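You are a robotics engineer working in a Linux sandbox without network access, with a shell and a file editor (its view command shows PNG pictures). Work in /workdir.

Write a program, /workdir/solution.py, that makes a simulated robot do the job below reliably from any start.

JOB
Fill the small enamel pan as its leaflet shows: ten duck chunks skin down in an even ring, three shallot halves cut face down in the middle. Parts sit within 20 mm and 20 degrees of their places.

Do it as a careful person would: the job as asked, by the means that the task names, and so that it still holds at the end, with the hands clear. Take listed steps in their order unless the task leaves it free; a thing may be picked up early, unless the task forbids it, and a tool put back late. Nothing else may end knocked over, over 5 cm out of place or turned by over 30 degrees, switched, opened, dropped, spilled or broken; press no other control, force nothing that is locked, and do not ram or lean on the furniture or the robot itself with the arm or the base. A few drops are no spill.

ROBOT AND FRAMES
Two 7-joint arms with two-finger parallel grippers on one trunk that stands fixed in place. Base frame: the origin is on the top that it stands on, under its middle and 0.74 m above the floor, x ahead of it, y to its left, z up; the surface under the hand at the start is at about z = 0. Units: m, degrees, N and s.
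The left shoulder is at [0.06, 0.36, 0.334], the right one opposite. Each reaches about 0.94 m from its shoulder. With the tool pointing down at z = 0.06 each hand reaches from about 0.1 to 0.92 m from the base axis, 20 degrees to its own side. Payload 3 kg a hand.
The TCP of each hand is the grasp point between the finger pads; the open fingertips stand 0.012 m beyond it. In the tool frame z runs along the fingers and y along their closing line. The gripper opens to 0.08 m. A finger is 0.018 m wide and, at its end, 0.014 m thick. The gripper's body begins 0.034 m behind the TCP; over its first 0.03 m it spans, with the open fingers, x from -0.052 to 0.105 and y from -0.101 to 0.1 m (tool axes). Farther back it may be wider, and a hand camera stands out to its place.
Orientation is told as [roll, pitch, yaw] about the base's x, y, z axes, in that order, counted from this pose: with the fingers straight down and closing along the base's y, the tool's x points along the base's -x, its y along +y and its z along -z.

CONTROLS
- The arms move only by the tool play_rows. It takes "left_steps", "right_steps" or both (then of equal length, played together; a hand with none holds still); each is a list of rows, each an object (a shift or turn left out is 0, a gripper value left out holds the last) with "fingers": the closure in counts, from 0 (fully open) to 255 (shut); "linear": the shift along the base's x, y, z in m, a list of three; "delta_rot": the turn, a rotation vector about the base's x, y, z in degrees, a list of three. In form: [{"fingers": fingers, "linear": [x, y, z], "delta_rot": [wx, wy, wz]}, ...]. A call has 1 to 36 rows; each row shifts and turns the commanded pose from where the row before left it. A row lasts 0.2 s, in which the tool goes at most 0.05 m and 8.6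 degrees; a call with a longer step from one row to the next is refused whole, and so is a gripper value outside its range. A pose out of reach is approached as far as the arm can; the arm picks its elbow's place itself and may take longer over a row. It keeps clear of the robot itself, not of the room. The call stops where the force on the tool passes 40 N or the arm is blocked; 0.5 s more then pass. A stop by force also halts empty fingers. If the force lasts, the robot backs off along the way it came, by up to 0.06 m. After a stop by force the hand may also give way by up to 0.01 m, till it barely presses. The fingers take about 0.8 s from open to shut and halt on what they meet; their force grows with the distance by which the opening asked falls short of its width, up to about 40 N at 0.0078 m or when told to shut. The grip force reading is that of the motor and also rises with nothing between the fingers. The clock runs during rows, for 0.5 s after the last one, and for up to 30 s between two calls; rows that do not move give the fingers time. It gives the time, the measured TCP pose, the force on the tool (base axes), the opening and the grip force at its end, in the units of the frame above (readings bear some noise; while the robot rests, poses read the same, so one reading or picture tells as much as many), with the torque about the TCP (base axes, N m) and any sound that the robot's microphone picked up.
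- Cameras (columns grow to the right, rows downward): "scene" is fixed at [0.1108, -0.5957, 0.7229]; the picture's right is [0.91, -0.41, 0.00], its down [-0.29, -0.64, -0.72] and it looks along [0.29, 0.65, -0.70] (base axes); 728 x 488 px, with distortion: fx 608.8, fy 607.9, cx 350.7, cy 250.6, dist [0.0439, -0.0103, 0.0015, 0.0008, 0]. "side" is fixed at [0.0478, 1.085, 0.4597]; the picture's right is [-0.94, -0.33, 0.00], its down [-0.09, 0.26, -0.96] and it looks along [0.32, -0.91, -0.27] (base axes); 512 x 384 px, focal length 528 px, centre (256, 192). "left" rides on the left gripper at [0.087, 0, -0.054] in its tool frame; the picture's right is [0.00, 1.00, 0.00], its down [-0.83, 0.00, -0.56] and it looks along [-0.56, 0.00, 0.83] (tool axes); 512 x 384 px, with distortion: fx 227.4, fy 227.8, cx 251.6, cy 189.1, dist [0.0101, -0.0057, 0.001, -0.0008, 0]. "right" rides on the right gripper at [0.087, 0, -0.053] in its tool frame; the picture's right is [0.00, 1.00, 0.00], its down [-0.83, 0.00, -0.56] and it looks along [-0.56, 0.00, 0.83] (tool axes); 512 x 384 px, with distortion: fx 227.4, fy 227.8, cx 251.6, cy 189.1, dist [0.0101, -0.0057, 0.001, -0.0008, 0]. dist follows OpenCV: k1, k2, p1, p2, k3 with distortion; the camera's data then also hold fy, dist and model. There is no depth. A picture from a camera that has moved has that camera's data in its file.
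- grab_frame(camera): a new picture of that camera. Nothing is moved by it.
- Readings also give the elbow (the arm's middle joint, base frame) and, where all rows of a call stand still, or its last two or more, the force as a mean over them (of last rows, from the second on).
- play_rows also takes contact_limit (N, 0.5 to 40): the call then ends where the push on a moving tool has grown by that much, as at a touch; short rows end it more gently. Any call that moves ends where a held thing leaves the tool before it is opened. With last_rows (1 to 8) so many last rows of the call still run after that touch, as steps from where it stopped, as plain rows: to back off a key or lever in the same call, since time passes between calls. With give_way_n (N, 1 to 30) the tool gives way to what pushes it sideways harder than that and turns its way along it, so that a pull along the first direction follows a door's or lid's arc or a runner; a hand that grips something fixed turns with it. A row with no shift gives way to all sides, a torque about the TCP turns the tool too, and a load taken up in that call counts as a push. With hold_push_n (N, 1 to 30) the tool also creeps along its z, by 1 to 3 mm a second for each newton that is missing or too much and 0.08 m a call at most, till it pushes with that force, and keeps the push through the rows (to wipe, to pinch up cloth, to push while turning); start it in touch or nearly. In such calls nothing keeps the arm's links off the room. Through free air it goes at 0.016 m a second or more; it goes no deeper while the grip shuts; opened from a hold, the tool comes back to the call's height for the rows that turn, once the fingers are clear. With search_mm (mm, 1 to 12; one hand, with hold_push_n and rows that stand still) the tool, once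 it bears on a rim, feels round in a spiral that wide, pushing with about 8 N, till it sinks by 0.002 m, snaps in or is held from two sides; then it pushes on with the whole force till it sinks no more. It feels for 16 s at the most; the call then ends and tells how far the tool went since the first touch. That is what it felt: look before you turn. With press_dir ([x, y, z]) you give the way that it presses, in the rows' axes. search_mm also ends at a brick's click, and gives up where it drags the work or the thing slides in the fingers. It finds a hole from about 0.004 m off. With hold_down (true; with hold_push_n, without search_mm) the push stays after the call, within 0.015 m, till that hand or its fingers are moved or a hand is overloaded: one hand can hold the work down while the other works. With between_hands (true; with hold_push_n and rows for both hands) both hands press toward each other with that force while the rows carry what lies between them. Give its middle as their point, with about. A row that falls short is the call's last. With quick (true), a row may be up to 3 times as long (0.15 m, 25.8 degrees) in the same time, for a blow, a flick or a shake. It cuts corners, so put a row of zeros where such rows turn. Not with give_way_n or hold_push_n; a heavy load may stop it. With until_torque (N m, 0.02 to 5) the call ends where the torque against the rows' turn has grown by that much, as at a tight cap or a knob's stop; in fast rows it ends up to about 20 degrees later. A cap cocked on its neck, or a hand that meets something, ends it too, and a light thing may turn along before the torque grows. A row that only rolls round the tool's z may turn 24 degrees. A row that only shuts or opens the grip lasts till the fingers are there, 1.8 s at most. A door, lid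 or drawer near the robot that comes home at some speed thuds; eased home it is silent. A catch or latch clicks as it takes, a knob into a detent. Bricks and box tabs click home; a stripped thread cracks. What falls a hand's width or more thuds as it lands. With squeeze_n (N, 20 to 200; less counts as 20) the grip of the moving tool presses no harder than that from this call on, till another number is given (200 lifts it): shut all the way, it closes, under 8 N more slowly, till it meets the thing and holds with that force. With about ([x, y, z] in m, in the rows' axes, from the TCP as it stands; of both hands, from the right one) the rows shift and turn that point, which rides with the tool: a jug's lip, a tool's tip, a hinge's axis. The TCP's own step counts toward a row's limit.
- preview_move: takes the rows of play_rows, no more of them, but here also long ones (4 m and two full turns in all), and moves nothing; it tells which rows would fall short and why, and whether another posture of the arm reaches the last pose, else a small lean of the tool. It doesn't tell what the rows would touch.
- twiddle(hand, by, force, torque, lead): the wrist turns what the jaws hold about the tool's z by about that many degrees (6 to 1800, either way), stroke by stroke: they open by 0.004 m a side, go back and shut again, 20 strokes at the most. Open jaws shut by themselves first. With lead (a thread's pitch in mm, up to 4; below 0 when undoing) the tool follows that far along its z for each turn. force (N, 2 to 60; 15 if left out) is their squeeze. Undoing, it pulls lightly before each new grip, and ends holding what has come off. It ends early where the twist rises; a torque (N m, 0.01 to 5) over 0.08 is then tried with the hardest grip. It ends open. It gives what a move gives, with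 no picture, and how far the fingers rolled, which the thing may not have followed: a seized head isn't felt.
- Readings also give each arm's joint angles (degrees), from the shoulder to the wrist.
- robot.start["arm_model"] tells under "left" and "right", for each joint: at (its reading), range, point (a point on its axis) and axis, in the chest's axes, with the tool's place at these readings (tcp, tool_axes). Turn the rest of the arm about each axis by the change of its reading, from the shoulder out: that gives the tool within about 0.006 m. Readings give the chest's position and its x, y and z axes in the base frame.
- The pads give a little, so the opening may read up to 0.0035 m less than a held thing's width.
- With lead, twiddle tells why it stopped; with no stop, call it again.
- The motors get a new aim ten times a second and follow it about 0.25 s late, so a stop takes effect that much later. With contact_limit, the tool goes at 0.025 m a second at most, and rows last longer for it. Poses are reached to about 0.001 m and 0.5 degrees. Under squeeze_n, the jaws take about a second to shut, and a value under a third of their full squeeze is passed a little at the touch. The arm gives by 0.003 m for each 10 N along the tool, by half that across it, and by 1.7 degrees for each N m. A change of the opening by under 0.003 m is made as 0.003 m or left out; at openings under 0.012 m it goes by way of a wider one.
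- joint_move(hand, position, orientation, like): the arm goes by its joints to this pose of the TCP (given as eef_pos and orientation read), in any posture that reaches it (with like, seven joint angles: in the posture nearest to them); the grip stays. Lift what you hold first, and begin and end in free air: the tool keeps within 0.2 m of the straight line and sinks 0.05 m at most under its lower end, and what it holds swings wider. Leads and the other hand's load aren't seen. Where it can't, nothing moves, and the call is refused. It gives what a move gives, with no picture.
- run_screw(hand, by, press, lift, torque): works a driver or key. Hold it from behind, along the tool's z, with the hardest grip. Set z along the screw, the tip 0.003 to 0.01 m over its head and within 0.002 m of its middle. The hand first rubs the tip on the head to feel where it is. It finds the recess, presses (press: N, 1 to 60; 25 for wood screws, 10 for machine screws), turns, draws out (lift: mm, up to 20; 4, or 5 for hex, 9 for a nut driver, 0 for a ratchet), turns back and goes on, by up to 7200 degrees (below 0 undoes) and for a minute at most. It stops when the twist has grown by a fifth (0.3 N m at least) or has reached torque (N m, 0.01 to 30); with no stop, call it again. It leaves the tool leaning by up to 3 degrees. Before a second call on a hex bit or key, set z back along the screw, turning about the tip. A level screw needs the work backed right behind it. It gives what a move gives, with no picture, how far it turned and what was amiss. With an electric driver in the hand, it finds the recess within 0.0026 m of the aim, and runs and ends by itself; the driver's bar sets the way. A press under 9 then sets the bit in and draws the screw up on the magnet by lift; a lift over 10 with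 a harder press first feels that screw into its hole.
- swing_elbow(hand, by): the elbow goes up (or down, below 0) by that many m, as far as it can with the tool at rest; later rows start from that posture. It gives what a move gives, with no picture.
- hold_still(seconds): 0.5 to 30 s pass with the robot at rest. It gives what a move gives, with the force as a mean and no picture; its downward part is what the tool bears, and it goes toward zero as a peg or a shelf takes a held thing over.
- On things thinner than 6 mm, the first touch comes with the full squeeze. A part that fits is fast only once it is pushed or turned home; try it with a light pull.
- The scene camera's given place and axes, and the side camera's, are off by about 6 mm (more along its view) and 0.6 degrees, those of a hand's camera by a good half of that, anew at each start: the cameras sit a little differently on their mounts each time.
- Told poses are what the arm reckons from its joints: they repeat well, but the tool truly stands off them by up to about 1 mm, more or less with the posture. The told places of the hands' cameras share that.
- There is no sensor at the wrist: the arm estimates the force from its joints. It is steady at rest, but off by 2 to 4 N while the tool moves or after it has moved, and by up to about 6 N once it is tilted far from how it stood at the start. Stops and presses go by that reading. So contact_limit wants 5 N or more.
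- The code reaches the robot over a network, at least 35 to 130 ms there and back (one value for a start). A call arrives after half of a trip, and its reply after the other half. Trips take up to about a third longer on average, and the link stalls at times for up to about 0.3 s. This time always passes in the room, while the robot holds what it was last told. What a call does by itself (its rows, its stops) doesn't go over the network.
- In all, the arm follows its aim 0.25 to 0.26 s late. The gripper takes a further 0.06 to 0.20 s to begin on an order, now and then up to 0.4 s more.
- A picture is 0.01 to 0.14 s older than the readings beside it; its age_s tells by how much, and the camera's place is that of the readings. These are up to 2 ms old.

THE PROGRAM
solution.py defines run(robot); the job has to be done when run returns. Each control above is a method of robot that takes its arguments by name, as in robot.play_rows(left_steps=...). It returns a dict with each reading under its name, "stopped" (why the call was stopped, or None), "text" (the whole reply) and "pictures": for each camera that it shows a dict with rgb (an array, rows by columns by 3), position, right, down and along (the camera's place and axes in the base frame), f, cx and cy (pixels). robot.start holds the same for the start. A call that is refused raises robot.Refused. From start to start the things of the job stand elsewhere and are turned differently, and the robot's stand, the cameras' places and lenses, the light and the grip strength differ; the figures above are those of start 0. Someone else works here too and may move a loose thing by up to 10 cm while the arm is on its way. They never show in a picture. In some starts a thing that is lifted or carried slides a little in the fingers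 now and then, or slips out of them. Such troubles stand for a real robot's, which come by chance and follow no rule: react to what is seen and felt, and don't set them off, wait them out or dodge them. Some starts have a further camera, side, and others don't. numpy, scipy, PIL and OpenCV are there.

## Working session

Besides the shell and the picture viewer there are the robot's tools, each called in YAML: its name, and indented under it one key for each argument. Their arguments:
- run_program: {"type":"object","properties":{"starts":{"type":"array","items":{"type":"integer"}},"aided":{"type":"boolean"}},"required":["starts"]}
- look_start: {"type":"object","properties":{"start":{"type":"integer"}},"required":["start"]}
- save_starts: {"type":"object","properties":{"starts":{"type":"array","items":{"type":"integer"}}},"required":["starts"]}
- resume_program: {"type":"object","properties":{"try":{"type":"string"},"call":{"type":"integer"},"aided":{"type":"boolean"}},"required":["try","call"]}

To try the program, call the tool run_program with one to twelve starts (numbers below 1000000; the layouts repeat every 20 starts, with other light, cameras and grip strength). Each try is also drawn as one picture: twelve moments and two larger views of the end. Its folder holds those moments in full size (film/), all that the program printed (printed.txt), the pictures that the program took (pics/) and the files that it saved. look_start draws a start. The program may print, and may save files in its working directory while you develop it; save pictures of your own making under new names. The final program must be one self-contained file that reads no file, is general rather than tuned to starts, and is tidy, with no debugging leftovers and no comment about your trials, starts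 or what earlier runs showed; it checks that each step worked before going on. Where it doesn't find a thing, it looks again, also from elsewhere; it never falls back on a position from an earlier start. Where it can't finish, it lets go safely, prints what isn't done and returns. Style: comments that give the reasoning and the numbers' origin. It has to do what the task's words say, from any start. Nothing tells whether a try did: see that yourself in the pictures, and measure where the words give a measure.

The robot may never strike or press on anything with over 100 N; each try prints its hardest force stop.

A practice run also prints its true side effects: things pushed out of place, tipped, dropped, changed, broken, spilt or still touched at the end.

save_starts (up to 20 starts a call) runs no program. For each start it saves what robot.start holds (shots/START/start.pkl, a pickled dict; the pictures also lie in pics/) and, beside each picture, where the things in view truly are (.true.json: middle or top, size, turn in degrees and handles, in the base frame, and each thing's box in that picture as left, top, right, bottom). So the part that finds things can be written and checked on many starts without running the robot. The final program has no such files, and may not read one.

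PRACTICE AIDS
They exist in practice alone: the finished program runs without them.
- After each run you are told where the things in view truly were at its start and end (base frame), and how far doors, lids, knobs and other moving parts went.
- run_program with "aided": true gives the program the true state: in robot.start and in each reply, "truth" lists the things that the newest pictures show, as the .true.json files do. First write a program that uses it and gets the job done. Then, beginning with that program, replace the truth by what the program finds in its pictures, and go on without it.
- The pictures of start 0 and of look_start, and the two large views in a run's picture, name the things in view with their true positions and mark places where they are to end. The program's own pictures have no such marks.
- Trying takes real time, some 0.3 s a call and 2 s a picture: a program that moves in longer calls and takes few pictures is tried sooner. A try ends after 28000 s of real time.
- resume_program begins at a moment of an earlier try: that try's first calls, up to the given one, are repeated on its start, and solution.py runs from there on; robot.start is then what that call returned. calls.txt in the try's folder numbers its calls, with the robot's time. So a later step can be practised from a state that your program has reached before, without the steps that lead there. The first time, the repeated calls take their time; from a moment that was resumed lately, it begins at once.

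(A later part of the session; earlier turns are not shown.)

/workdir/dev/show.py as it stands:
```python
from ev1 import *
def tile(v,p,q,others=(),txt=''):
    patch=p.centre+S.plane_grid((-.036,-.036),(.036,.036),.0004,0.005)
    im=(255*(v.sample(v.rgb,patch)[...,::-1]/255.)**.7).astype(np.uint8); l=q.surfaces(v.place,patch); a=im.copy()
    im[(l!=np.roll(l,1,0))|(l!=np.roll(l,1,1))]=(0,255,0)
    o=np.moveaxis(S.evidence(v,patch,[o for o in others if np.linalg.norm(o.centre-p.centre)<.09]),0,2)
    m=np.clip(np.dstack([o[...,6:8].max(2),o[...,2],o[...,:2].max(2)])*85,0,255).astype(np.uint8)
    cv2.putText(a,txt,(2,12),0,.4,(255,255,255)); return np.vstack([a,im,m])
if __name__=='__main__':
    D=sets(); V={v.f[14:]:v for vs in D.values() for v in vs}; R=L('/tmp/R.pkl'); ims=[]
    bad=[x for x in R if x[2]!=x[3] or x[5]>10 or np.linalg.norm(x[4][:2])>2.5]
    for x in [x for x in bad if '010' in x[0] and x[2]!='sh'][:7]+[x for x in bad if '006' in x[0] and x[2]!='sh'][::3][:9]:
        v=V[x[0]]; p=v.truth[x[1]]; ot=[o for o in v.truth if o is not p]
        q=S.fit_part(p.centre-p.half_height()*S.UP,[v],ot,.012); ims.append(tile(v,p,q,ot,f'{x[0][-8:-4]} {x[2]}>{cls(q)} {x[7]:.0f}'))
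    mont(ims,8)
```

```bash
cd /workdir; cat src/e_part.py
```

```text
# Half sizes. A chunk's axes run along it, across it and from its skin to its meat; a shallot half's
# last axis runs from its cut face to its dome.
HALF = {"chunk": np.array([0.0155, 0.012, 0.013]), "shallot": np.array([0.0165, 0.0165, 0.010])}
WANTED = {"shallot": 3, "chunk": 10}
# Their outlines: a chunk tapers from 31 to 25.5 mm toward its meat, with 2.5 mm rounded off its edges.
CORNERS = {"chunk": [(np.array([x, 0.0118, 0.013]) - 0.0025 * cut) * [front, side, end]
                     for x, end in ((0.0155, -1), (0.01275, 1))
                     for front in (1, -1) for side in (1, -1) for cut in 1 - np.eye(3)],
           "shallot": [0.0172 * np.cos(rise) * heading(around) + (0.0225 * np.sin(rise) - 0.01) * UP
                       for rise in np.radians([0, 25, 50, 75]) for around in range(0, 360, 30)]}
FACES = {kind: np.unique(ConvexHull(points).equations.round(6), axis=0) for kind, points in CORNERS.items()}
LAYERS = (-0.005, -0.0095)  # along a chunk's last axis: 18 mm of meat, 4.5 mm of fat, then the skin
# How a part can rest, after what turn it looks the same, and how likely that is: a shallot cut face
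# down, and a chunk skin down, on its long side, skin up or on its end.
RESTS = {"shallot": [(np.eye(3), 1, 1.0)],
         "chunk": [(np.eye(3), 180, 1.0), (turn([np.pi / 2, 0, 0]), 360, 1.0), (turn_y(180), 180, 0.93),
                   (turn_y(90), 360, 0.93)]}

# Each surface in the hand cameras: its hue (degrees), its redness and the log of its red over that of
# the part's top, first as the usual value and then as the spread.
LOOKS = np.array([
    [(2, 0.23, 0.0), (4, 0.07, 0.12)], [(3, 0.36, -0.7), (5, 0.11, 0.45)],  # meat, facing up and aside
    [(22, 0.11, 0.2), (8, 0.04, 0.13)], [(19, 0.20, -0.4), (7, 0.09, 0.45)],  # fat
    [(20, 0.28, -0.25), (5, 0.12, 0.28)], [(11, 0.42, -0.9), (7, 0.15, 0.55)],  # skin
    [(-13, 0.22, 0.0), (5, 0.06, 0.15)], [(-11, 0.30, -0.45), (5, 0.08, 0.35)],  # shallot
    [(24, 0.17, -0.8), (5, 0.05, 0.35)], [(36, 0.15, -0.45), (5, 0.04, 0.35)],  # the boards, the top
    [(60, 0.07, 0.1), (8, 0.03, 0.4)], [(0, 0, 0), (5, 0.06, 0.4)]], np.float32)  # the pan, the ground at hand
SURFACES = 8  # the first so many belong to the parts
PIXEL, STAMP = 0.001, 28  # parts are drawn on a level grid, out to so many pixels from their middle
LEAST_MATCH = 0.4  # a part scores from 0.7 in glare to 3.5, bare ground below 0


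@dataclass(eq=False)
class Part:
    kind: str
    centre: np.ndarray
    axes: np.ndarray
    match: float = 0.0  # how well the pictures bear it out: its mean log odds against bare ground

    @classmethod
    def resting(cls, kind, spot, axes):
        part = cls(kind, np.array(spot, float), axes)
        part.centre[2] += part.half_height()
        return part

    def half_height(self, turned=np.eye(3)):
        upward, half = np.abs((turned @ self.axes)[..., 2, :]), HALF[self.kind]
        if self.kind == "shallot":
            return np.hypot(upward[..., 0], upward[..., 1]) * half[0] + upward[..., 2] * half[2]
        return upward @ half

    def foot(self):
        return self.centre - self.half_height() * UP

    def face_down(self):
        return self.axes[2, 2] > 0.9

    def turn_from(self, other):
        """The least turn, as a rotation vector in degrees, that makes the other part lie like this one."""
        if self.kind == "shallot":
            return np.zeros(3)
        turns = Rotation.from_matrix([self.axes @ turn_z(flip) @ other.axes.T for flip in (0, 180)])
        return min(turns.as_rotvec(degrees=True), key=np.linalg.norm)

    def surfaces(self, eye, points):
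        """Which of its surfaces lies on the ray from the eye through each point, -1 where none does."""
        normals, offsets = np.float32(FACES[self.kind][:, :3]), FACES[self.kind][:, 3]
        start, rays = (eye - self.centre) @ self.axes, np.float32((points - eye) @ self.axes)
        slopes = np.tensordot(normals, rays, (1, 2)) + np.float32(1e-12)
        meets = np.float32(-normals @ start - offsets)[:, None, None] / slopes
        entries = np.where(slopes < 0, meets, -9)
        entry = entries.max(axis=0)
        layer = np.digitize(start[2] + entry * rays[..., 2], LAYERS) if self.kind == "chunk" else 3
        aside = (normals @ self.axes[2])[entries.argmax(axis=0)] < 0.7
        return np.where(entry < np.where(slopes > 0, meets, 9).min(axis=0), 2 * layer + aside, -1)


def colours(view, points):
    """Hue, redness and log red at the points, and whether they have the colour of meat or shallot."""
    rgb = view.sample(view.rgb.astype(np.float32), points) * np.float32(view.gains)
    hue, redness = hue_of(rgb), (rgb[..., 0] - rgb[..., 1]) / (rgb.sum(axis=2) + 20)
    return np.dstack([hue, redness, np.log(rgb[..., 0] + 10)]), (hue > -35) & (hue < 13) & (redness > 0.12)


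def edge_field(images):
    """Slopes as complex numbers, squared so that an edge counts the same whichever side is brighter."""
    down, across = np.gradient(images, axis=(1, 2))
    return (down + 1j * across) ** 2


def evidence(view, points, others):
    """Maps of each surface's log odds against bare ground, then two of the edges; 0 where blocked."""
    looks, fleshy = colours(view, points)
    free = view.sample(view.open, points) > 0
    for other in others:
        free &= other.surfaces(view.place, points) < 0
    if np.sum(fleshy & free) < 50:
        return np.zeros((SURFACES + 2,) + free.shape)
    looks[..., 2] -= np.percentile(looks[..., 2][fleshy & free], 75)
    usual, spread = LOOKS[:, 0, None, None].copy(), LOOKS[:, 1, None, None]
    usual[-1] = np.median(looks[free], axis=0)
    # Heavy tails, a floor under the shares and a cap on the edges keep glints from outvoting the rest.
    fits = 1 / np.prod((1 + ((looks - usual) / spread) ** 2 / 3) ** 2 * spread, axis=3)
    shares = fits / fits.sum(axis=0)
    shares[[0, 1, 6, 7]] += 0.5 * shares[[6, 7, 0, 1]]  # under some lights meat and shallot look alike
    shares[[0, 6]] += 0.3 * shares[2]  # and a glint on either looks like fat
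    odds = np.log((shares[:SURFACES] + 0.05) / (shares[SURFACES:].sum(axis=0) + 0.05))
    edges = edge_field(np.moveaxis(np.sqrt(view.sample(view.rgb.astype(np.float32), points)), 2, 0)).sum(axis=0)
    edges *= 18 / (np.abs(edges) + 0.5)
    return np.vstack([odds, [edges.real, edges.imag]]) * free


def best_fit(guesses, weights, views, others, reach):
    """The guess that the pictures bear out best when it may shift by up to reach; all stand on one spot."""
    foot, span = guesses[0].foot(), round(reach / PIXEL)
    patch = foot + plane_grid(*np.outer([-1, 1.001], [span + STAMP] * 2) * PIXEL, PIXEL, 0.016)
    stamp, size = patch[span:-span, span:-span], patch.shape[:2]
    others = [other for other in others if np.linalg.norm(other.centre - foot) < 0.09]
    votes, areas = 0, 0
    for view in views:
        drawn = np.array([guess.surfaces(view.place, stamp) for guess in guesses])
        areas = areas + np.sum(drawn >= 0, axis=(1, 2))
        shapes = [np.float32(drawn == surface) for surface in range(SURFACES)]
        outlines = sum(edge_field(ndimage.gaussian_filter(shape, (0, 0.7, 0.7)))
                       for shape in (sum(shapes), sum(shapes[::2]), sum(shapes[2:4])))  # all, its top, its fat
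        for shape, odds in zip([*shapes, outlines.real, outlines.imag], evidence(view, patch, others)):
            votes = votes + fft.rfft2(shape, size).conj() * fft.rfft2(np.float32(odds))
    votes = fft.irfft2(votes, size)[:, :2 * span + 1, :2 * span + 1]
    best, i, j = np.unravel_index(np.argmax(votes * np.reshape(weights, (-1, 1, 1))), votes.shape)
    guess = guesses[best]
    return Part(guess.kind, guess.centre + PIXEL * np.array([i - span, j - span, 0]), guess.axes,
                votes[best, i, j] / areas[best])


def fit_part(kind, spot, views, others, reach, like=None):
    """The part that rests within reach of a spot: first roughly, lying in any way, then finely."""
    guesses, weights = zip(*((Part.resting(kind, spot, turn_z(yaw) @ axes), weight)
                             for axes, period, weight in RESTS[kind] for yaw in range(0, period, 12)))
    if like:  # from above, a chunk that lies skin down is nearly square, so what is expected has a lead
        weights = [1.15 if np.linalg.norm(guess.turn_from(like)) < 40 else weight
                   for guess, weight in zip(guesses, weights)]
    part = best_fit(guesses, weights, views, others, reach)
    turns = np.arange(-10, 11, 2) if part.kind == "chunk" else [0]
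    return best_fit([Part(part.kind, part.centre, turn_z(by) @ part.axes) for by in turns], 1, views, others, 0.003)


def refind(part, view, scene, reach):
    """The part as a close picture shows it, or None if it is not within reach of where it should be."""
    others = [other for other in scene.parts if other is not part]
    seen = fit_part(part.kind, part.foot(), [view], others, reach + 0.004, part)
    near = np.abs(seen.foot() - part.foot()).max() <= reach
    return seen if near and seen.match > LEAST_MATCH else None


def sight(view, points):
    """How well a view shows the points: best from near and straight above, not at all beyond 55 degrees."""
    rays = view.place - points
    distance = np.linalg.norm(rays, axis=-1)
    return view.sample(view.open, points) * np.maximum(rays[..., 2] / distance - 0.57, 0) / distance


def blurred(grid_map, spread):
    return cv2.GaussianBlur(grid_map, (0, 0), spread / CELL)


def find_spots(views, sights, heights):
    """Low patches of the parts' colour and size, each as its cell and its kind, and the map of that colour."""
    looks, fleshy = map(np.array, zip(*(colours(view, GRID + 0.025 * UP) for view in views)))
    weights = sights * fleshy
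    share = weights.sum(axis=0) / (sights.sum(axis=0) + 0.1)
    blobs = blurred(share, 0.007) - blurred(share, 0.014)
    peaks = np.argwhere((blobs == ndimage.maximum_filter(blobs, 9)) & (blobs > 0.12) & (heights < 0.075))
    peaks = sorted(map(tuple, peaks), key=lambda cell: -blobs[cell])[:28]
    # The light shifts all hues, but the chunks stay within 4 degrees of the median and the shallots 9 or more under it.
    hue = blurred(np.sum(weights * looks[..., 0], axis=0), 0.005) / (blurred(weights.sum(axis=0), 0.005) + 1e-6)
    median = np.median([hue[cell] for cell in peaks[:13]] or 0)
    return [(cell, "shallot" if hue[cell] < median - 6.5 else "chunk") for cell in peaks], share


def find_parts(views, scene, heights, known):
    """The parts on the top; known holds them as they were last seen."""
    sights = np.array([sight(view, GRID + 0.025 * UP) for view in views], np.float32)
    spots, share = find_spots(views, sights, heights)
    sights = ndimage.minimum_filter(sights, (1, 15, 15))
    ring = 0.027 * np.array([heading(angle) for angle in range(0, 360, 15)])
    parts = []
    for (i, j), kind in spots:
        spot, best = GRID[i, j], [views[k] for k in np.argsort(-sights[:, i, j])[:7]]  # enough to outvote glare
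        like = next((old for old in known if old.kind == kind and np.linalg.norm((old.centre - spot)[:2]) < 0.012), None)
        # Off the boards and the pan there are red tools; unlike a part, they go on past a part's size.
        ground = scene.ground(spot + 0.3 * ring).max()
        doubt = 0 if ground else 0.5 + 1.6 * share[cells(spot + ring)].max()
        fits = []
        for rise in (0, 0.012, 0.024):  # it may have come to lie on something
            fits.append(fit_part(kind, spot + (ground + rise) * UP, best, parts, 0.011, like))
            fits[-1].match -= doubt + 15 * rise
            if doubt > 1.5 or not 0 < fits[0].match < 1.5:
                break
        part = max(fits, key=lambda fit: fit.match)
        if part.match > LEAST_MATCH and all(np.linalg.norm(part.centre - other.centre) > 0.02 for other in parts):
            parts.append(part)
    parts.sort(key=lambda part: -part.match)
    return [part for kind, count in WANTED.items() for part in [p for p in parts if p.kind == kind][:count]]
```

```bash
cd /workdir; cat src/g_scene.py; cat dev/ev6.py dev/ev11.py dev/ev4.py
```

```text
# The pan from its middle outward, as radius and height: the floor, its rounded edge, the wall, the bead.
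FLOOR_Z = 0.005
PAN_PROFILE = np.array([(0.100, FLOOR_Z), (0.108, 0.008), (0.1145, 0.045), (0.119, 0.045)])
# The leaflet's view from above, scaled by the pan: radius and bearings from the far handle. Both radii
# are taken in by 3 to 4 mm, which leaves a finger equal room inside and outside the ring.
LAYOUT = {"shallot": (0.0245, np.arange(0, 360, 120)), "chunk": (0.0725, np.arange(18, 360, 36))}


def disc(radius):
    size = 2 * round(radius / CELL) + 1
    return cv2.getStructuringElement(cv2.MORPH_ELLIPSE, (size, size))


def cells(points):
    index = np.rint((points[..., :2] - TOP_LOW) / CELL).astype(int)
    return np.clip(index[..., 0], 0, GRID.shape[0] - 1), np.clip(index[..., 1], 0, GRID.shape[1] - 1)


class Scene:
    """What is known of the top: pan, boards and parts by their shapes, all else as a height map."""

    def __init__(self, pan, pan_yaw, boards, snags):
        self.pan, self.pan_yaw, self.boards = pan, pan_yaw, boards
        self.snags = snags  # grasp poses in which the hand met something that the pictures did not show
        self.parts, self.clutter = [], np.zeros(GRID.shape[:2])

    def in_pan(self, points, margin=0.0):
        return np.linalg.norm(points[..., :2] - self.pan, axis=-1) < RIM_RADIUS + margin

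    def handles(self, margin=0.0):
        local = np.abs((GRID[..., :2] - self.pan) @ turn_z(self.pan_yaw)[:2, :2])
        return (local[..., 0] < 0.148 + margin) & (local[..., 1] < 0.042 + margin) & ~self.in_pan(GRID)

    def ground(self, points):
        """The height of the top, a board or the pan's floor under the points."""
        boarded = np.any([on_board(points, board) for board in self.boards], axis=0)
        return np.where(self.in_pan(points), FLOOR_Z, boarded * BOARD_Z)

    def take_clutter(self, heights):
        """Keeps what pan, boards and parts do not explain; stereo draws things about 1 cm too wide."""
        known = self.in_pan(GRID, 0.016) | self.handles(0.014)
        for part in self.parts:
            known |= (np.linalg.norm((GRID - part.centre)[..., :2], axis=2) < 0.034) & (heights < part.centre[2] + 0.03)
        known |= heights < cv2.dilate(self.ground(GRID), disc(0.01)) + 0.011
        self.clutter = cv2.morphologyEx(np.where(known, 0, heights), cv2.MORPH_OPEN, disc(0.004))

    def heights(self, without=None):
        radius = np.linalg.norm(GRID[..., :2] - self.pan, axis=2)
        heights = np.max([self.clutter, self.ground(GRID), np.interp(radius, *PAN_PROFILE.T, right=0),
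                          self.handles() * (HANDLE_Z + 0.004)], axis=0)
        for part in self.parts:
            if part is without:
                continue
            offset, rise = (GRID - part.centre)[..., :2], part.half_height()
            if part.kind == "shallot" and part.face_down():
                dome = 1 - np.sum(offset ** 2, axis=2) / HALF["shallot"][0] ** 2
                top = np.where(dome > 0, part.centre[2] - rise + 2 * rise * np.sqrt(np.abs(dome)), 0)
            else:
                top = np.all(np.abs(offset @ part.axes[:2]) < HALF[part.kind], axis=2) * (part.centre[2] + rise)
            heights = np.maximum(heights, top)
        return heights

    def places(self, kind):
        """Each place's middle and its bearing from the pan's middle."""
        radius, bearings = LAYOUT[kind]
        return [(self.pan + radius * heading(self.pan_yaw + b)[:2], self.pan_yaw + b) for b in bearings]

    def seated(self, part, shift=0.010, angle=11):
        """Whether a part sits in a place; by default within about half of what the job allows."""
        if not part.face_down() or part.centre[2] > FLOOR_Z + part.half_height() + 0.008:
            return False
        return any(np.linalg.norm(part.centre[:2] - middle) < shift
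                   and (part.kind == "shallot" or abs(wrap(bearing(part.axes[:, 1]) - outward, 180)) < angle)
                   for middle, outward in self.places(part.kind))

    def by_loose_shallot(self, points):
        """Whether the points lie under a hand that takes a shallot which is not yet in its place."""
        near = np.zeros(points.shape[:-1], bool)
        for part in self.parts:
            if part.kind == "shallot" and not self.seated(part):
                near |= np.linalg.norm((points - part.centre)[..., :2], axis=-1) < 0.11
        return near


GAPS_WANTED = np.array([0.004, 0.008, 0.02])  # fingers, palm, wrist: the farther from the TCP, the less sure
LEVELS = np.concatenate([np.arange(0, 0.0799, CELL), np.arange(0.08, 0.4, 0.01)])


class Clearance:
    """The distance from any point to a height map's things, below zero inside them."""

    def __init__(self, heights):
        self.heights, layers, gap = heights, [], -CELL
        for z, rise in zip(LEVELS, np.diff(LEVELS, prepend=-CELL)):
            solid = np.uint8(heights > z)
            outside, inside = (cv2.distanceTransform(m, cv2.DIST_L2, 3) * CELL - CELL / 2 for m in (1 - solid, solid))
            gap = np.where(solid, np.maximum(z - heights, -inside), np.minimum(outside, gap + rise))
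            layers.append(np.float32(gap))
        self.layers = np.array(layers)

    def at(self, points):
        level = np.rint(np.interp(points[..., 2], LEVELS, np.arange(len(LEVELS)))).astype(int)
        return self.layers[(level, *cells(points))] + points[..., 2] - LEVELS[level]

    def gaps(self, arm, poses, openings):
        """For each pose, the least distance of the fingers, the palm and the wrist from things."""
        axes, tcp = np.swapaxes(tool_axes(poses), 1, 2), poses[:, None, :3]
        fingers = FINGERS + np.sign(FINGERS) * [0, 0.5, 0] * np.reshape(openings, (-1, 1, 1))
        wrist = np.min(self.at(tcp + WRIST[:, :3] @ axes) - WRIST[:, 3], axis=1)
        return np.column_stack([self.at(tcp + fingers @ axes).min(axis=1), self.at(tcp + PALM @ axes).min(axis=1),
                                np.minimum(wrist, self.at(arm.wrist(poses)) - 0.065)])

    def crowding(self, arm, poses, openings):
        """0 with all the room wanted, 1 at a touch."""
        return np.sum(np.maximum(1 - self.gaps(arm, poses, openings) / GAPS_WANTED, 0) ** 2, axis=1)

    def cost(self, arm, poses, openings):
        return self.crowding(arm, poses, openings) + arm.strain(poses)

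    def route(self, arm, start, goal):
        """Up, across at the lowest height that leaves 2 cm all round, and down as near to goal as is unhindered.

        The hand crosses upright, since turning it while it leans drags the elbow down.
        """
        for z in np.arange(LOW + 0.02, HIGH + 0.02, 0.02):
            up, down = arm.way_up(start, z), arm.way_up(goal, z)[::-1]
            across = up[2:] + [arm.unhindered((up[-1] + down[0]) / 2)] + down[:2]
            poses = np.vstack([between(*leg, 0.015, 8) for leg in zip(across, across[1:])])
            if self.gaps(arm, poses, 0.05).min() > 0.02:
                break
        return up[:2] + across + down[2:3]
from ev4 import *
for a in sys.argv[1:]:
    run,n=a.split(':'); vs,sc,T=load(run,int(n)); f=f'/tmp/hm_{run}_{n}.npy'
    if not os.path.exists(f): np.save(f,S.stereo_heights(vs))
    t=time.time(); P=S.find_parts(vs,sc,np.load(f),[]); good=[];txt=''
    for q in P:
        p=min(T,key=lambda p:np.linalg.norm((p.centre-q.centre)[:2])); e=(q.centre-p.centre)*1000
        if np.linalg.norm(e[:2])<3 and cls(p)==cls(q) and ang(p,q)<8 and abs(e[2])<3: good.append([np.linalg.norm(e[:2]),ang(p,q),q.match])
        else: txt+=f" | {cls(p)}>{cls(q)} {e.round()} m{q.match:.2f}"
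    print(a,f'{time.time()-t:.0f}s',len(good),np.max(good,0)[:2].round(1).tolist(),np.min(good,0)[2].round(2),txt,flush=True)
from ev4 import *
import multiprocessing as mp
def feats(a):
    run,n=a; vs,sc,T=load(run,n); out=[]
    for p in T:
        pts=p.centre*[1,1,0]+S.plane_grid((-.012,-.012),(.0121,.0121),.002,0.025); g=np.exp(-np.sum((pts-p.centre)[...,:2]**2,2)/2/.005**2)
        W=[];F=[]
        for v in vs:
            s=S.sight(v,pts)
            if s.max()<=0: continue
            lk,fl=S.colours(v,pts); W.append((s*fl*g).ravel()); F.append(lk.reshape(-1,3))
        W=np.concatenate(W);F=np.vstack(F); o=np.argsort(F[:,0]); c=np.cumsum(W[o])/W.sum()
        out.append((p.kind[0],*(W@F/W.sum()),*[F[o[np.searchsorted(c,q)],0] for q in (.25,.5)]))
    return run,n,out
if __name__=='__main__':
    A=[(r,n) for r,n in surveys() if r>='015' and (n==24 or 'start61' in r or n==max(m for q,m in surveys() if q==r))]
    with mp.Pool(2) as P: R=P.map(feats,A)
    pickle.dump(R,open('/tmp/kinds.pkl','wb'))
    for run,n,o in R:
        c=np.array([x[1:] for x in o if x[0]=='c']); s=np.array([x[1:] for x in o if x[0]=='s'])
        print(run,n,f'chunk hue {c[:,0].min():.1f}..{np.median(c[:,0]):.1f}..{c[:,0].max():.1f} sh',s[:,0].round(1),f'red {np.median(c[:,1]):.2f}',s[:,1].round(2),f'| med {c[:,4].min():.1f}..{np.median(c[:,4]):.1f}',s[:,4].round(1))
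from show import *
def surveys():
    out=[]
    for f in sorted(glob.glob('/workdir/runs/*/scene*.pkl')):
        n=int(f[-7:-4]); out.append((f.split('/')[-2],n))
    return out
def load(run,n):
    d=f'/workdir/runs/{run}'; sc=L(f'{d}/scene{n:03d}.pkl'); vs=[]
    for k in range(n-24,n):
        p=L(f'{d}/v{k:03d}.pkl'); vs.append(tv(f'{d}/v{k:03d}.pkl',sc['mounts'][p['arm']]))
    T={}
    for v in vs:
        for p in v.truth or []: T[tuple(np.round(p.centre,3))]=p
    T=list(T.values()); T=[p for i,p in enumerate(T) if all(np.linalg.norm(p.centre-q.centre)>.01 for q in T[:i])]
    return vs,S.Scene(sc['pan'],sc['yaw'],sc['boards'],[]),T
if __name__=='__main__':
    ims=[]
    for run,n in (('015_start33',375),('015_start48',134)):
        vs,sc,T=load(run,n); c=np.array([[[*sc.pan,.025]]]); o=np.argsort([-S.sight(v,c)[0,0] for v in vs])[:4]
        patch=c[0,0]+S.plane_grid((-.11,-.11),(.11,.11),.0007,0)
        for k in o: ims.append(vs[k].sample(vs[k].rgb,patch)[...,::-1].copy())
    mont(ims,4)
```

```bash
cd /workdir; cat src/c_pan.py src/d_room.py
```

```text
# The pan: a black bead round the rim, and a white handle on either side.
RIM_RADIUS, RIM_Z, BEAD = 0.1165, 0.0425, 0.0022
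HANDLE_Z = 0.038
HANDLE_LINE = np.array([(0.120, 0.038), (0.128, 0.034), (0.136, 0.029), (0.141, 0.018), (0.141, 0.006)])
HANDLE_LINE = np.vstack([HANDLE_LINE, HANDLE_LINE[::-1] * (1, -1)])
MOUNT_SPREAD = np.array([0.003] * 3 + [0.006] * 3)  # the hand cameras' stated error, m and rad
TOP_LOW, TOP_HIGH = np.array([0.0, -0.56]), np.array([0.76, 0.56])  # the part of the top that is watched
CELL = 0.002
GRID = plane_grid(TOP_LOW, TOP_HIGH, CELL, 0.0)
AROUND = plane_grid((-0.16, -0.16), (0.161, 0.161), CELL, 0.0)  # a kernel wide enough for pan or board


def spot_pan(views):
    """The pan's middle to a few mm: where a circle of the rim's size goes from bright to dark."""
    slopes = 0
    for view in views:
        level = np.log(view.sample(view.rgb[..., 1], GRID + RIM_Z * UP) + np.float32(20))
        seen = cv2.erode(view.sample(view.open, GRID + RIM_Z * UP), np.ones((5, 5), np.uint8))
        slope = np.stack(np.gradient(level)) * seen
        slopes = slopes + slope / np.maximum(np.hypot(*slope), 0.25)
    disc = cv2.GaussianBlur(np.float32(np.linalg.norm(AROUND, axis=2) < RIM_RADIUS - BEAD), (0, 0), 1)
    votes = sum(cv2.filter2D(slope, -1, inward, borderType=cv2.BORDER_CONSTANT)
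                for slope, inward in zip(slopes, np.gradient(disc)))
    return GRID[np.unravel_index(np.argmax(votes), votes.shape)][:2]


def rim_rays(view, middle):
    """Rays, in the camera's axes, to where the enamel meets the bead."""
    angles = np.radians(np.arange(0, 360, 3))
    outward = np.column_stack([np.cos(angles), np.sin(angles), 0 * angles])
    radii = RIM_RADIUS - BEAD + np.arange(-0.009, 0.009, 0.0003)
    points = np.append(middle, RIM_Z) + outward[:, None] * radii[:, None]
    level = ndimage.gaussian_filter1d(view.sample(view.rgb[..., 1].astype(np.float32), points), 2, axis=1)
    edge = np.argmin(np.gradient(level, axis=1)[:, 8:-8], axis=1) + 8
    rows = np.arange(len(angles))
    good = view.sample(view.open, points).all(axis=1) & (level[rows, edge + 6] < 0.7 * level[rows, edge - 6])
    return view.local_rays(view.project(points[rows, edge][good])) if good.any() else np.zeros((0, 3))


def rim_misses(view, rays, middle):
    """By how much each ray misses grazing the bead on its inner side."""
    rays = rays @ view.axes.T
    hits = (view.place + rays * (RIM_Z - view.place[2]) / rays[:, 2:])[:, :2] - middle
    radius = np.linalg.norm(hits, axis=1)
    slant = np.sum(hits * rays[:, :2], axis=1) / radius / rays[:, 2]
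    return (radius - RIM_RADIUS) / np.hypot(1, slant) + BEAD


def find_pan(views, last_yaw):
    """The pan's middle and the bearing of the handle nearer to last_yaw, or None if too little shows."""
    middle = spot_pan(views)
    for _ in range(2):
        rays = [rim_rays(view, middle) for view in views]
        if sum(map(len, rays)) < 40:
            return None
        fit = least_squares(lambda m: np.concatenate([rim_misses(v, r, m) for v, r in zip(views, rays)]),
                            middle, loss="cauchy", f_scale=0.0007)
        middle = fit.x
    if np.sum(np.abs(fit.fun) < 0.0015) < 36:  # 108 degrees of rim
        return None
    yaws = last_yaw + np.arange(-90, 90, 0.5)
    turns = np.array([turn_z(yaw)[:2, :2] for yaw in np.concatenate([yaws, yaws + 180])])
    side = np.gradient(HANDLE_LINE, axis=0) @ [[0, -1], [1, 0]]
    side *= 0.007 / np.linalg.norm(side, axis=1, keepdims=True)
    ridge = 0
    for view in views:
        levels, seen = [], 1
        for line in (HANDLE_LINE, HANDLE_LINE + side, HANDLE_LINE - side):
            flat = middle + np.einsum("nij,kj->nki", turns, line)
            points = np.concatenate([flat, np.full(flat.shape[:2] + (1,), HANDLE_Z)], -1)
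            levels.append(np.log(view.sample(view.rgb[..., 2], points) + 20.0))  # wood has little blue
            seen = seen * view.sample(view.open, points)
        ridge = ridge + np.mean(np.clip(levels[0] - np.maximum(levels[1], levels[2]), 0, 1) * seen, axis=1)
    ridge = ndimage.gaussian_filter1d(ridge.reshape(2, -1).sum(axis=0), 2, mode="wrap")
    return (middle, yaws[np.argmax(ridge)]) if ridge.max() > 0.25 else None


def pan_stays(view, middle):
    """Whether the stretch of rim in one close picture lies within 3 mm of where it was."""
    rays = rim_rays(view, middle)
    return np.sum(np.abs(rim_misses(view, rays, middle)) < 0.003) > max(15, 0.6 * len(rays))


def calibrate(views):
    """One camera's mount, or None: rays to what two pictures share must meet, and the rim have its size."""
    low, high, step = np.array([0.05, -0.5]), np.array([0.7, 0.5]), 0.001
    grid = plane_grid(low, high, step, 0.01)
    sift, found = cv2.SIFT_create(1500, contrastThreshold=0.015), []
    for view in views:
        # Laid flat on the top, all pictures show a feature at one size and turn.
        flat = view.sample(cv2.cvtColor(view.rgb, cv2.COLOR_RGB2GRAY), grid)
        mask = cv2.erode(view.sample(view.open, grid), np.ones((9, 9), np.uint8))
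        keys, marks = sift.detectAndCompute(flat, mask)
        if len(keys) < 2:
            return None
        spots = np.array([key.pt[::-1] for key in keys]) * step + low
        pixels = view.project(np.column_stack([spots, np.full(len(spots), 0.01)]))
        found.append((spots, np.array([key.angle for key in keys]), marks, view.local_rays(pixels)))
    pairs = []
    for i, j in itertools.combinations(range(len(views)), 2):
        (spots_i, turns_i, marks_i, rays_i), (spots_j, turns_j, marks_j, rays_j) = found[i], found[j]
        alike = (np.linalg.norm(spots_i[:, None] - spots_j, axis=2) < 0.05) & (
            np.abs(wrap(turns_i[:, None] - turns_j)) < 25)
        kept = [(m[0].queryIdx, m[0].trainIdx)
                for m in cv2.BFMatcher().knnMatch(marks_i, marks_j, k=2, mask=alike.astype(np.uint8))
                if len(m) == 2 and m[0].distance < min(0.7 * m[1].distance, 250)]
        if kept:
            a, b = np.array(kept).T
            pairs.append((views[i], rays_i[a], views[j], rays_j[b]))

    def misses(x):
        """In units of their expected size: 0.7 mm, a pixel at the survey's distance."""
        for view in views:
            view.remount(x[:6] * MOUNT_SPREAD)
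        gaps = [rim_misses(view, rays, middle + x[6:] / 1000) for view, rays in zip(views, rims)]
        for one, rays_one, two, rays_two in pairs:
            across = np.cross(rays_one @ one.axes.T, rays_two @ two.axes.T)
            gaps.append(across @ (two.place - one.place) / np.linalg.norm(across, axis=1))
        return np.concatenate([x[:6], np.concatenate(gaps) / 0.0007])

    middle, x = spot_pan(views), np.zeros(8)
    for loss in ("soft_l1", "cauchy"):
        rims = [rim_rays(view, middle + x[6:] / 1000) for view in views]
        x = least_squares(misses, x, loss=loss).x
    sound = np.sum(np.abs(misses(x)) < 2) > 500 and np.abs(x[:6]).max() < 6
    return x[:6] * MOUNT_SPREAD if sound else None


CEILING = 0.28  # above all that stands on the top; the leaflets are 0.265 m high
BOARD_HALF, BOARD_Z = np.array([0.14, 0.054]), 0.01
TOP_COLOUR = np.array([1.5, 1.0, 0.645])  # red, green and blue of the wood under a neutral light


def on_board(points, board, margin=0.0):
    middle, yaw = board
    return np.all(np.abs((points[..., :2] - middle) @ turn_z(yaw)[:2, :2]) < BOARD_HALF - margin, axis=-1)


def hue_of(rgb):
    """0 degrees for red, 90 for yellow, below 0 toward purple."""
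    red, green, blue = np.moveaxis(rgb, -1, 0)
    return np.degrees(np.arctan2(green - blue, red - green))


def wooden(rgb):
    red, green, blue = np.moveaxis(rgb, -1, 0)
    return (red > 1.15 * green) & (green > blue)


def white_balance(views):
    """One camera's gains that give the top its usual colour; light and camera shift hues by up to 10 degrees."""
    near = GRID[(GRID[:, 0, 0] > 0.15) & (GRID[:, 0, 0] < 0.48)]  # between the pedestals and the leaflets
    rgb = np.vstack([view.sample(view.rgb, near)[view.sample(view.open, near) > 0] for view in views]) + 1.0
    return TOP_COLOUR / np.median((rgb / rgb[:, 1:2])[wooden(rgb)], axis=0)


def find_boards(views):
    """The two boards as (middle, yaw). In light or shade, walnut's hue lies 15 degrees under the top's."""
    walnut, seen = 0, 0.5
    for view in views:
        rgb = view.sample(cv2.blur(view.rgb, (3, 3)), GRID + BOARD_Z * UP) * view.gains
        free = view.sample(view.open, GRID + BOARD_Z * UP)
        hue, wood = hue_of(rgb), wooden(rgb) & (free > 0)
        walnut = walnut + wood * np.exp(-0.5 * ((hue - np.median(hue[wood]) + 16) / 6) ** 2)
        seen = seen + free
    yaws, votes = np.arange(-90, 90, 2.0), []
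    for yaw in yaws:
        inside, near = on_board(AROUND, (0, yaw)), on_board(AROUND, (0, yaw), -0.012)
        votes.append(cv2.filter2D(np.float32(walnut / seen), -1, 2.0 * inside - near, borderType=cv2.BORDER_CONSTANT))
    votes, boards = np.array(votes), []
    for _ in range(2):
        k, i, j = np.unravel_index(np.argmax(votes), votes.shape)
        boards.append((GRID[i, j, :2], yaws[k]))
        votes[:, on_board(GRID, boards[-1], -0.05)] = 0
    return boards


def texture(view):
    """The picture's fine pattern at unit contrast, undistorted, with a fourth channel for 'seen'."""
    matrix = view.matrix()
    smaller = np.array([[0.75, 0, -0.125], [0, 0.75, -0.125], [0, 0, 1]]) @ matrix
    maps = cv2.initUndistortRectifyMap(matrix, view.dist, None, smaller, (384, 288), cv2.CV_32FC1)
    level = cv2.remap(cv2.GaussianBlur(np.log(view.rgb + np.float32(20)), (0, 0), 0.8), *maps, cv2.INTER_LINEAR)
    seen = cv2.erode(cv2.remap(view.open, *maps, cv2.INTER_NEAREST), np.ones((5, 5), np.uint8), borderValue=0)
    fine = level - cv2.GaussianBlur(level, (0, 0), 2.5)
    fine /= np.sqrt(cv2.GaussianBlur(np.sum(fine ** 2, axis=2), (0, 0), 2) + 0.015 ** 2)[..., None]
    return smaller @ view.axes.T, np.dstack([fine * seen[..., None], seen.astype(np.float32)])


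def stereo_heights(views):
    """A height map of all that stands on the top; what no two pictures see through counts as solid."""
    lenses, patterns = zip(*map(texture, views))
    back = cv2.WARP_INVERSE_MAP

    def from_plane(i, z):
        x, y, top = views[i].place
        return lenses[i] @ [[1, 0, -x], [0, 1, -y], [0, 0, z - top]]

    # Each pixel's height is the level at which its pattern best matches the nearest other pictures.
    surfaces = []
    for i, view in enumerate(views):
        spans = np.array([np.linalg.norm(other.place - view.place) for other in views])
        nearest = [j for j in np.argsort(spans) if spans[j] > 0.03][:6]
        best, surface = np.full((2, 288, 384), 0.2, np.float32)
        for z in view.place[2] - 1 / np.linspace(1 / (view.place[2] + 0.008), 1 / 0.14, 64):
            to_plane = np.linalg.inv(from_plane(i, z))
            others = sum(cv2.warpPerspective(patterns[j], from_plane(j, z) @ to_plane, (384, 288),
                                             flags=cv2.INTER_LINEAR | back) for j in nearest)
            match = cv2.transform(others * patterns[i], np.array([[1.0, 1, 1, 0]]))
            match = cv2.GaussianBlur(match, (0, 0), 2) / (others[..., 3] + 1.5)
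            surface[match > best] = z
            best = np.maximum(best, match)
        surfaces.append(np.where(best > 0.2, surface, np.float32(9)))

    # From the ceiling down, a column ends at its first solid cell or after its last free one.
    from_cells = [[0, CELL, TOP_LOW[0]], [CELL, 0, TOP_LOW[1]], [0, 0, 1]]
    heights, ended = np.full(GRID.shape[:2], CEILING, np.float32), np.zeros(GRID.shape[:2], bool)
    for z in np.arange(CEILING, 0, -0.003):
        free, solid = np.zeros((2,) + heights.shape, np.uint8)
        for i, surface in enumerate(surfaces):
            if z < views[i].place[2] - 0.05:
                seen = cv2.warpPerspective(surface, from_plane(i, z) @ from_cells, heights.shape[::-1],
                                           flags=cv2.INTER_NEAREST | back, borderValue=9)
                free += seen < z - 0.003
                solid += np.abs(seen - z) <= 0.003
        ended |= (solid >= 3) & (solid >= free)
        heights[~ended & (free >= 2) & (free > solid)] = z - 0.003
    return cv2.medianBlur(heights, 5)
```

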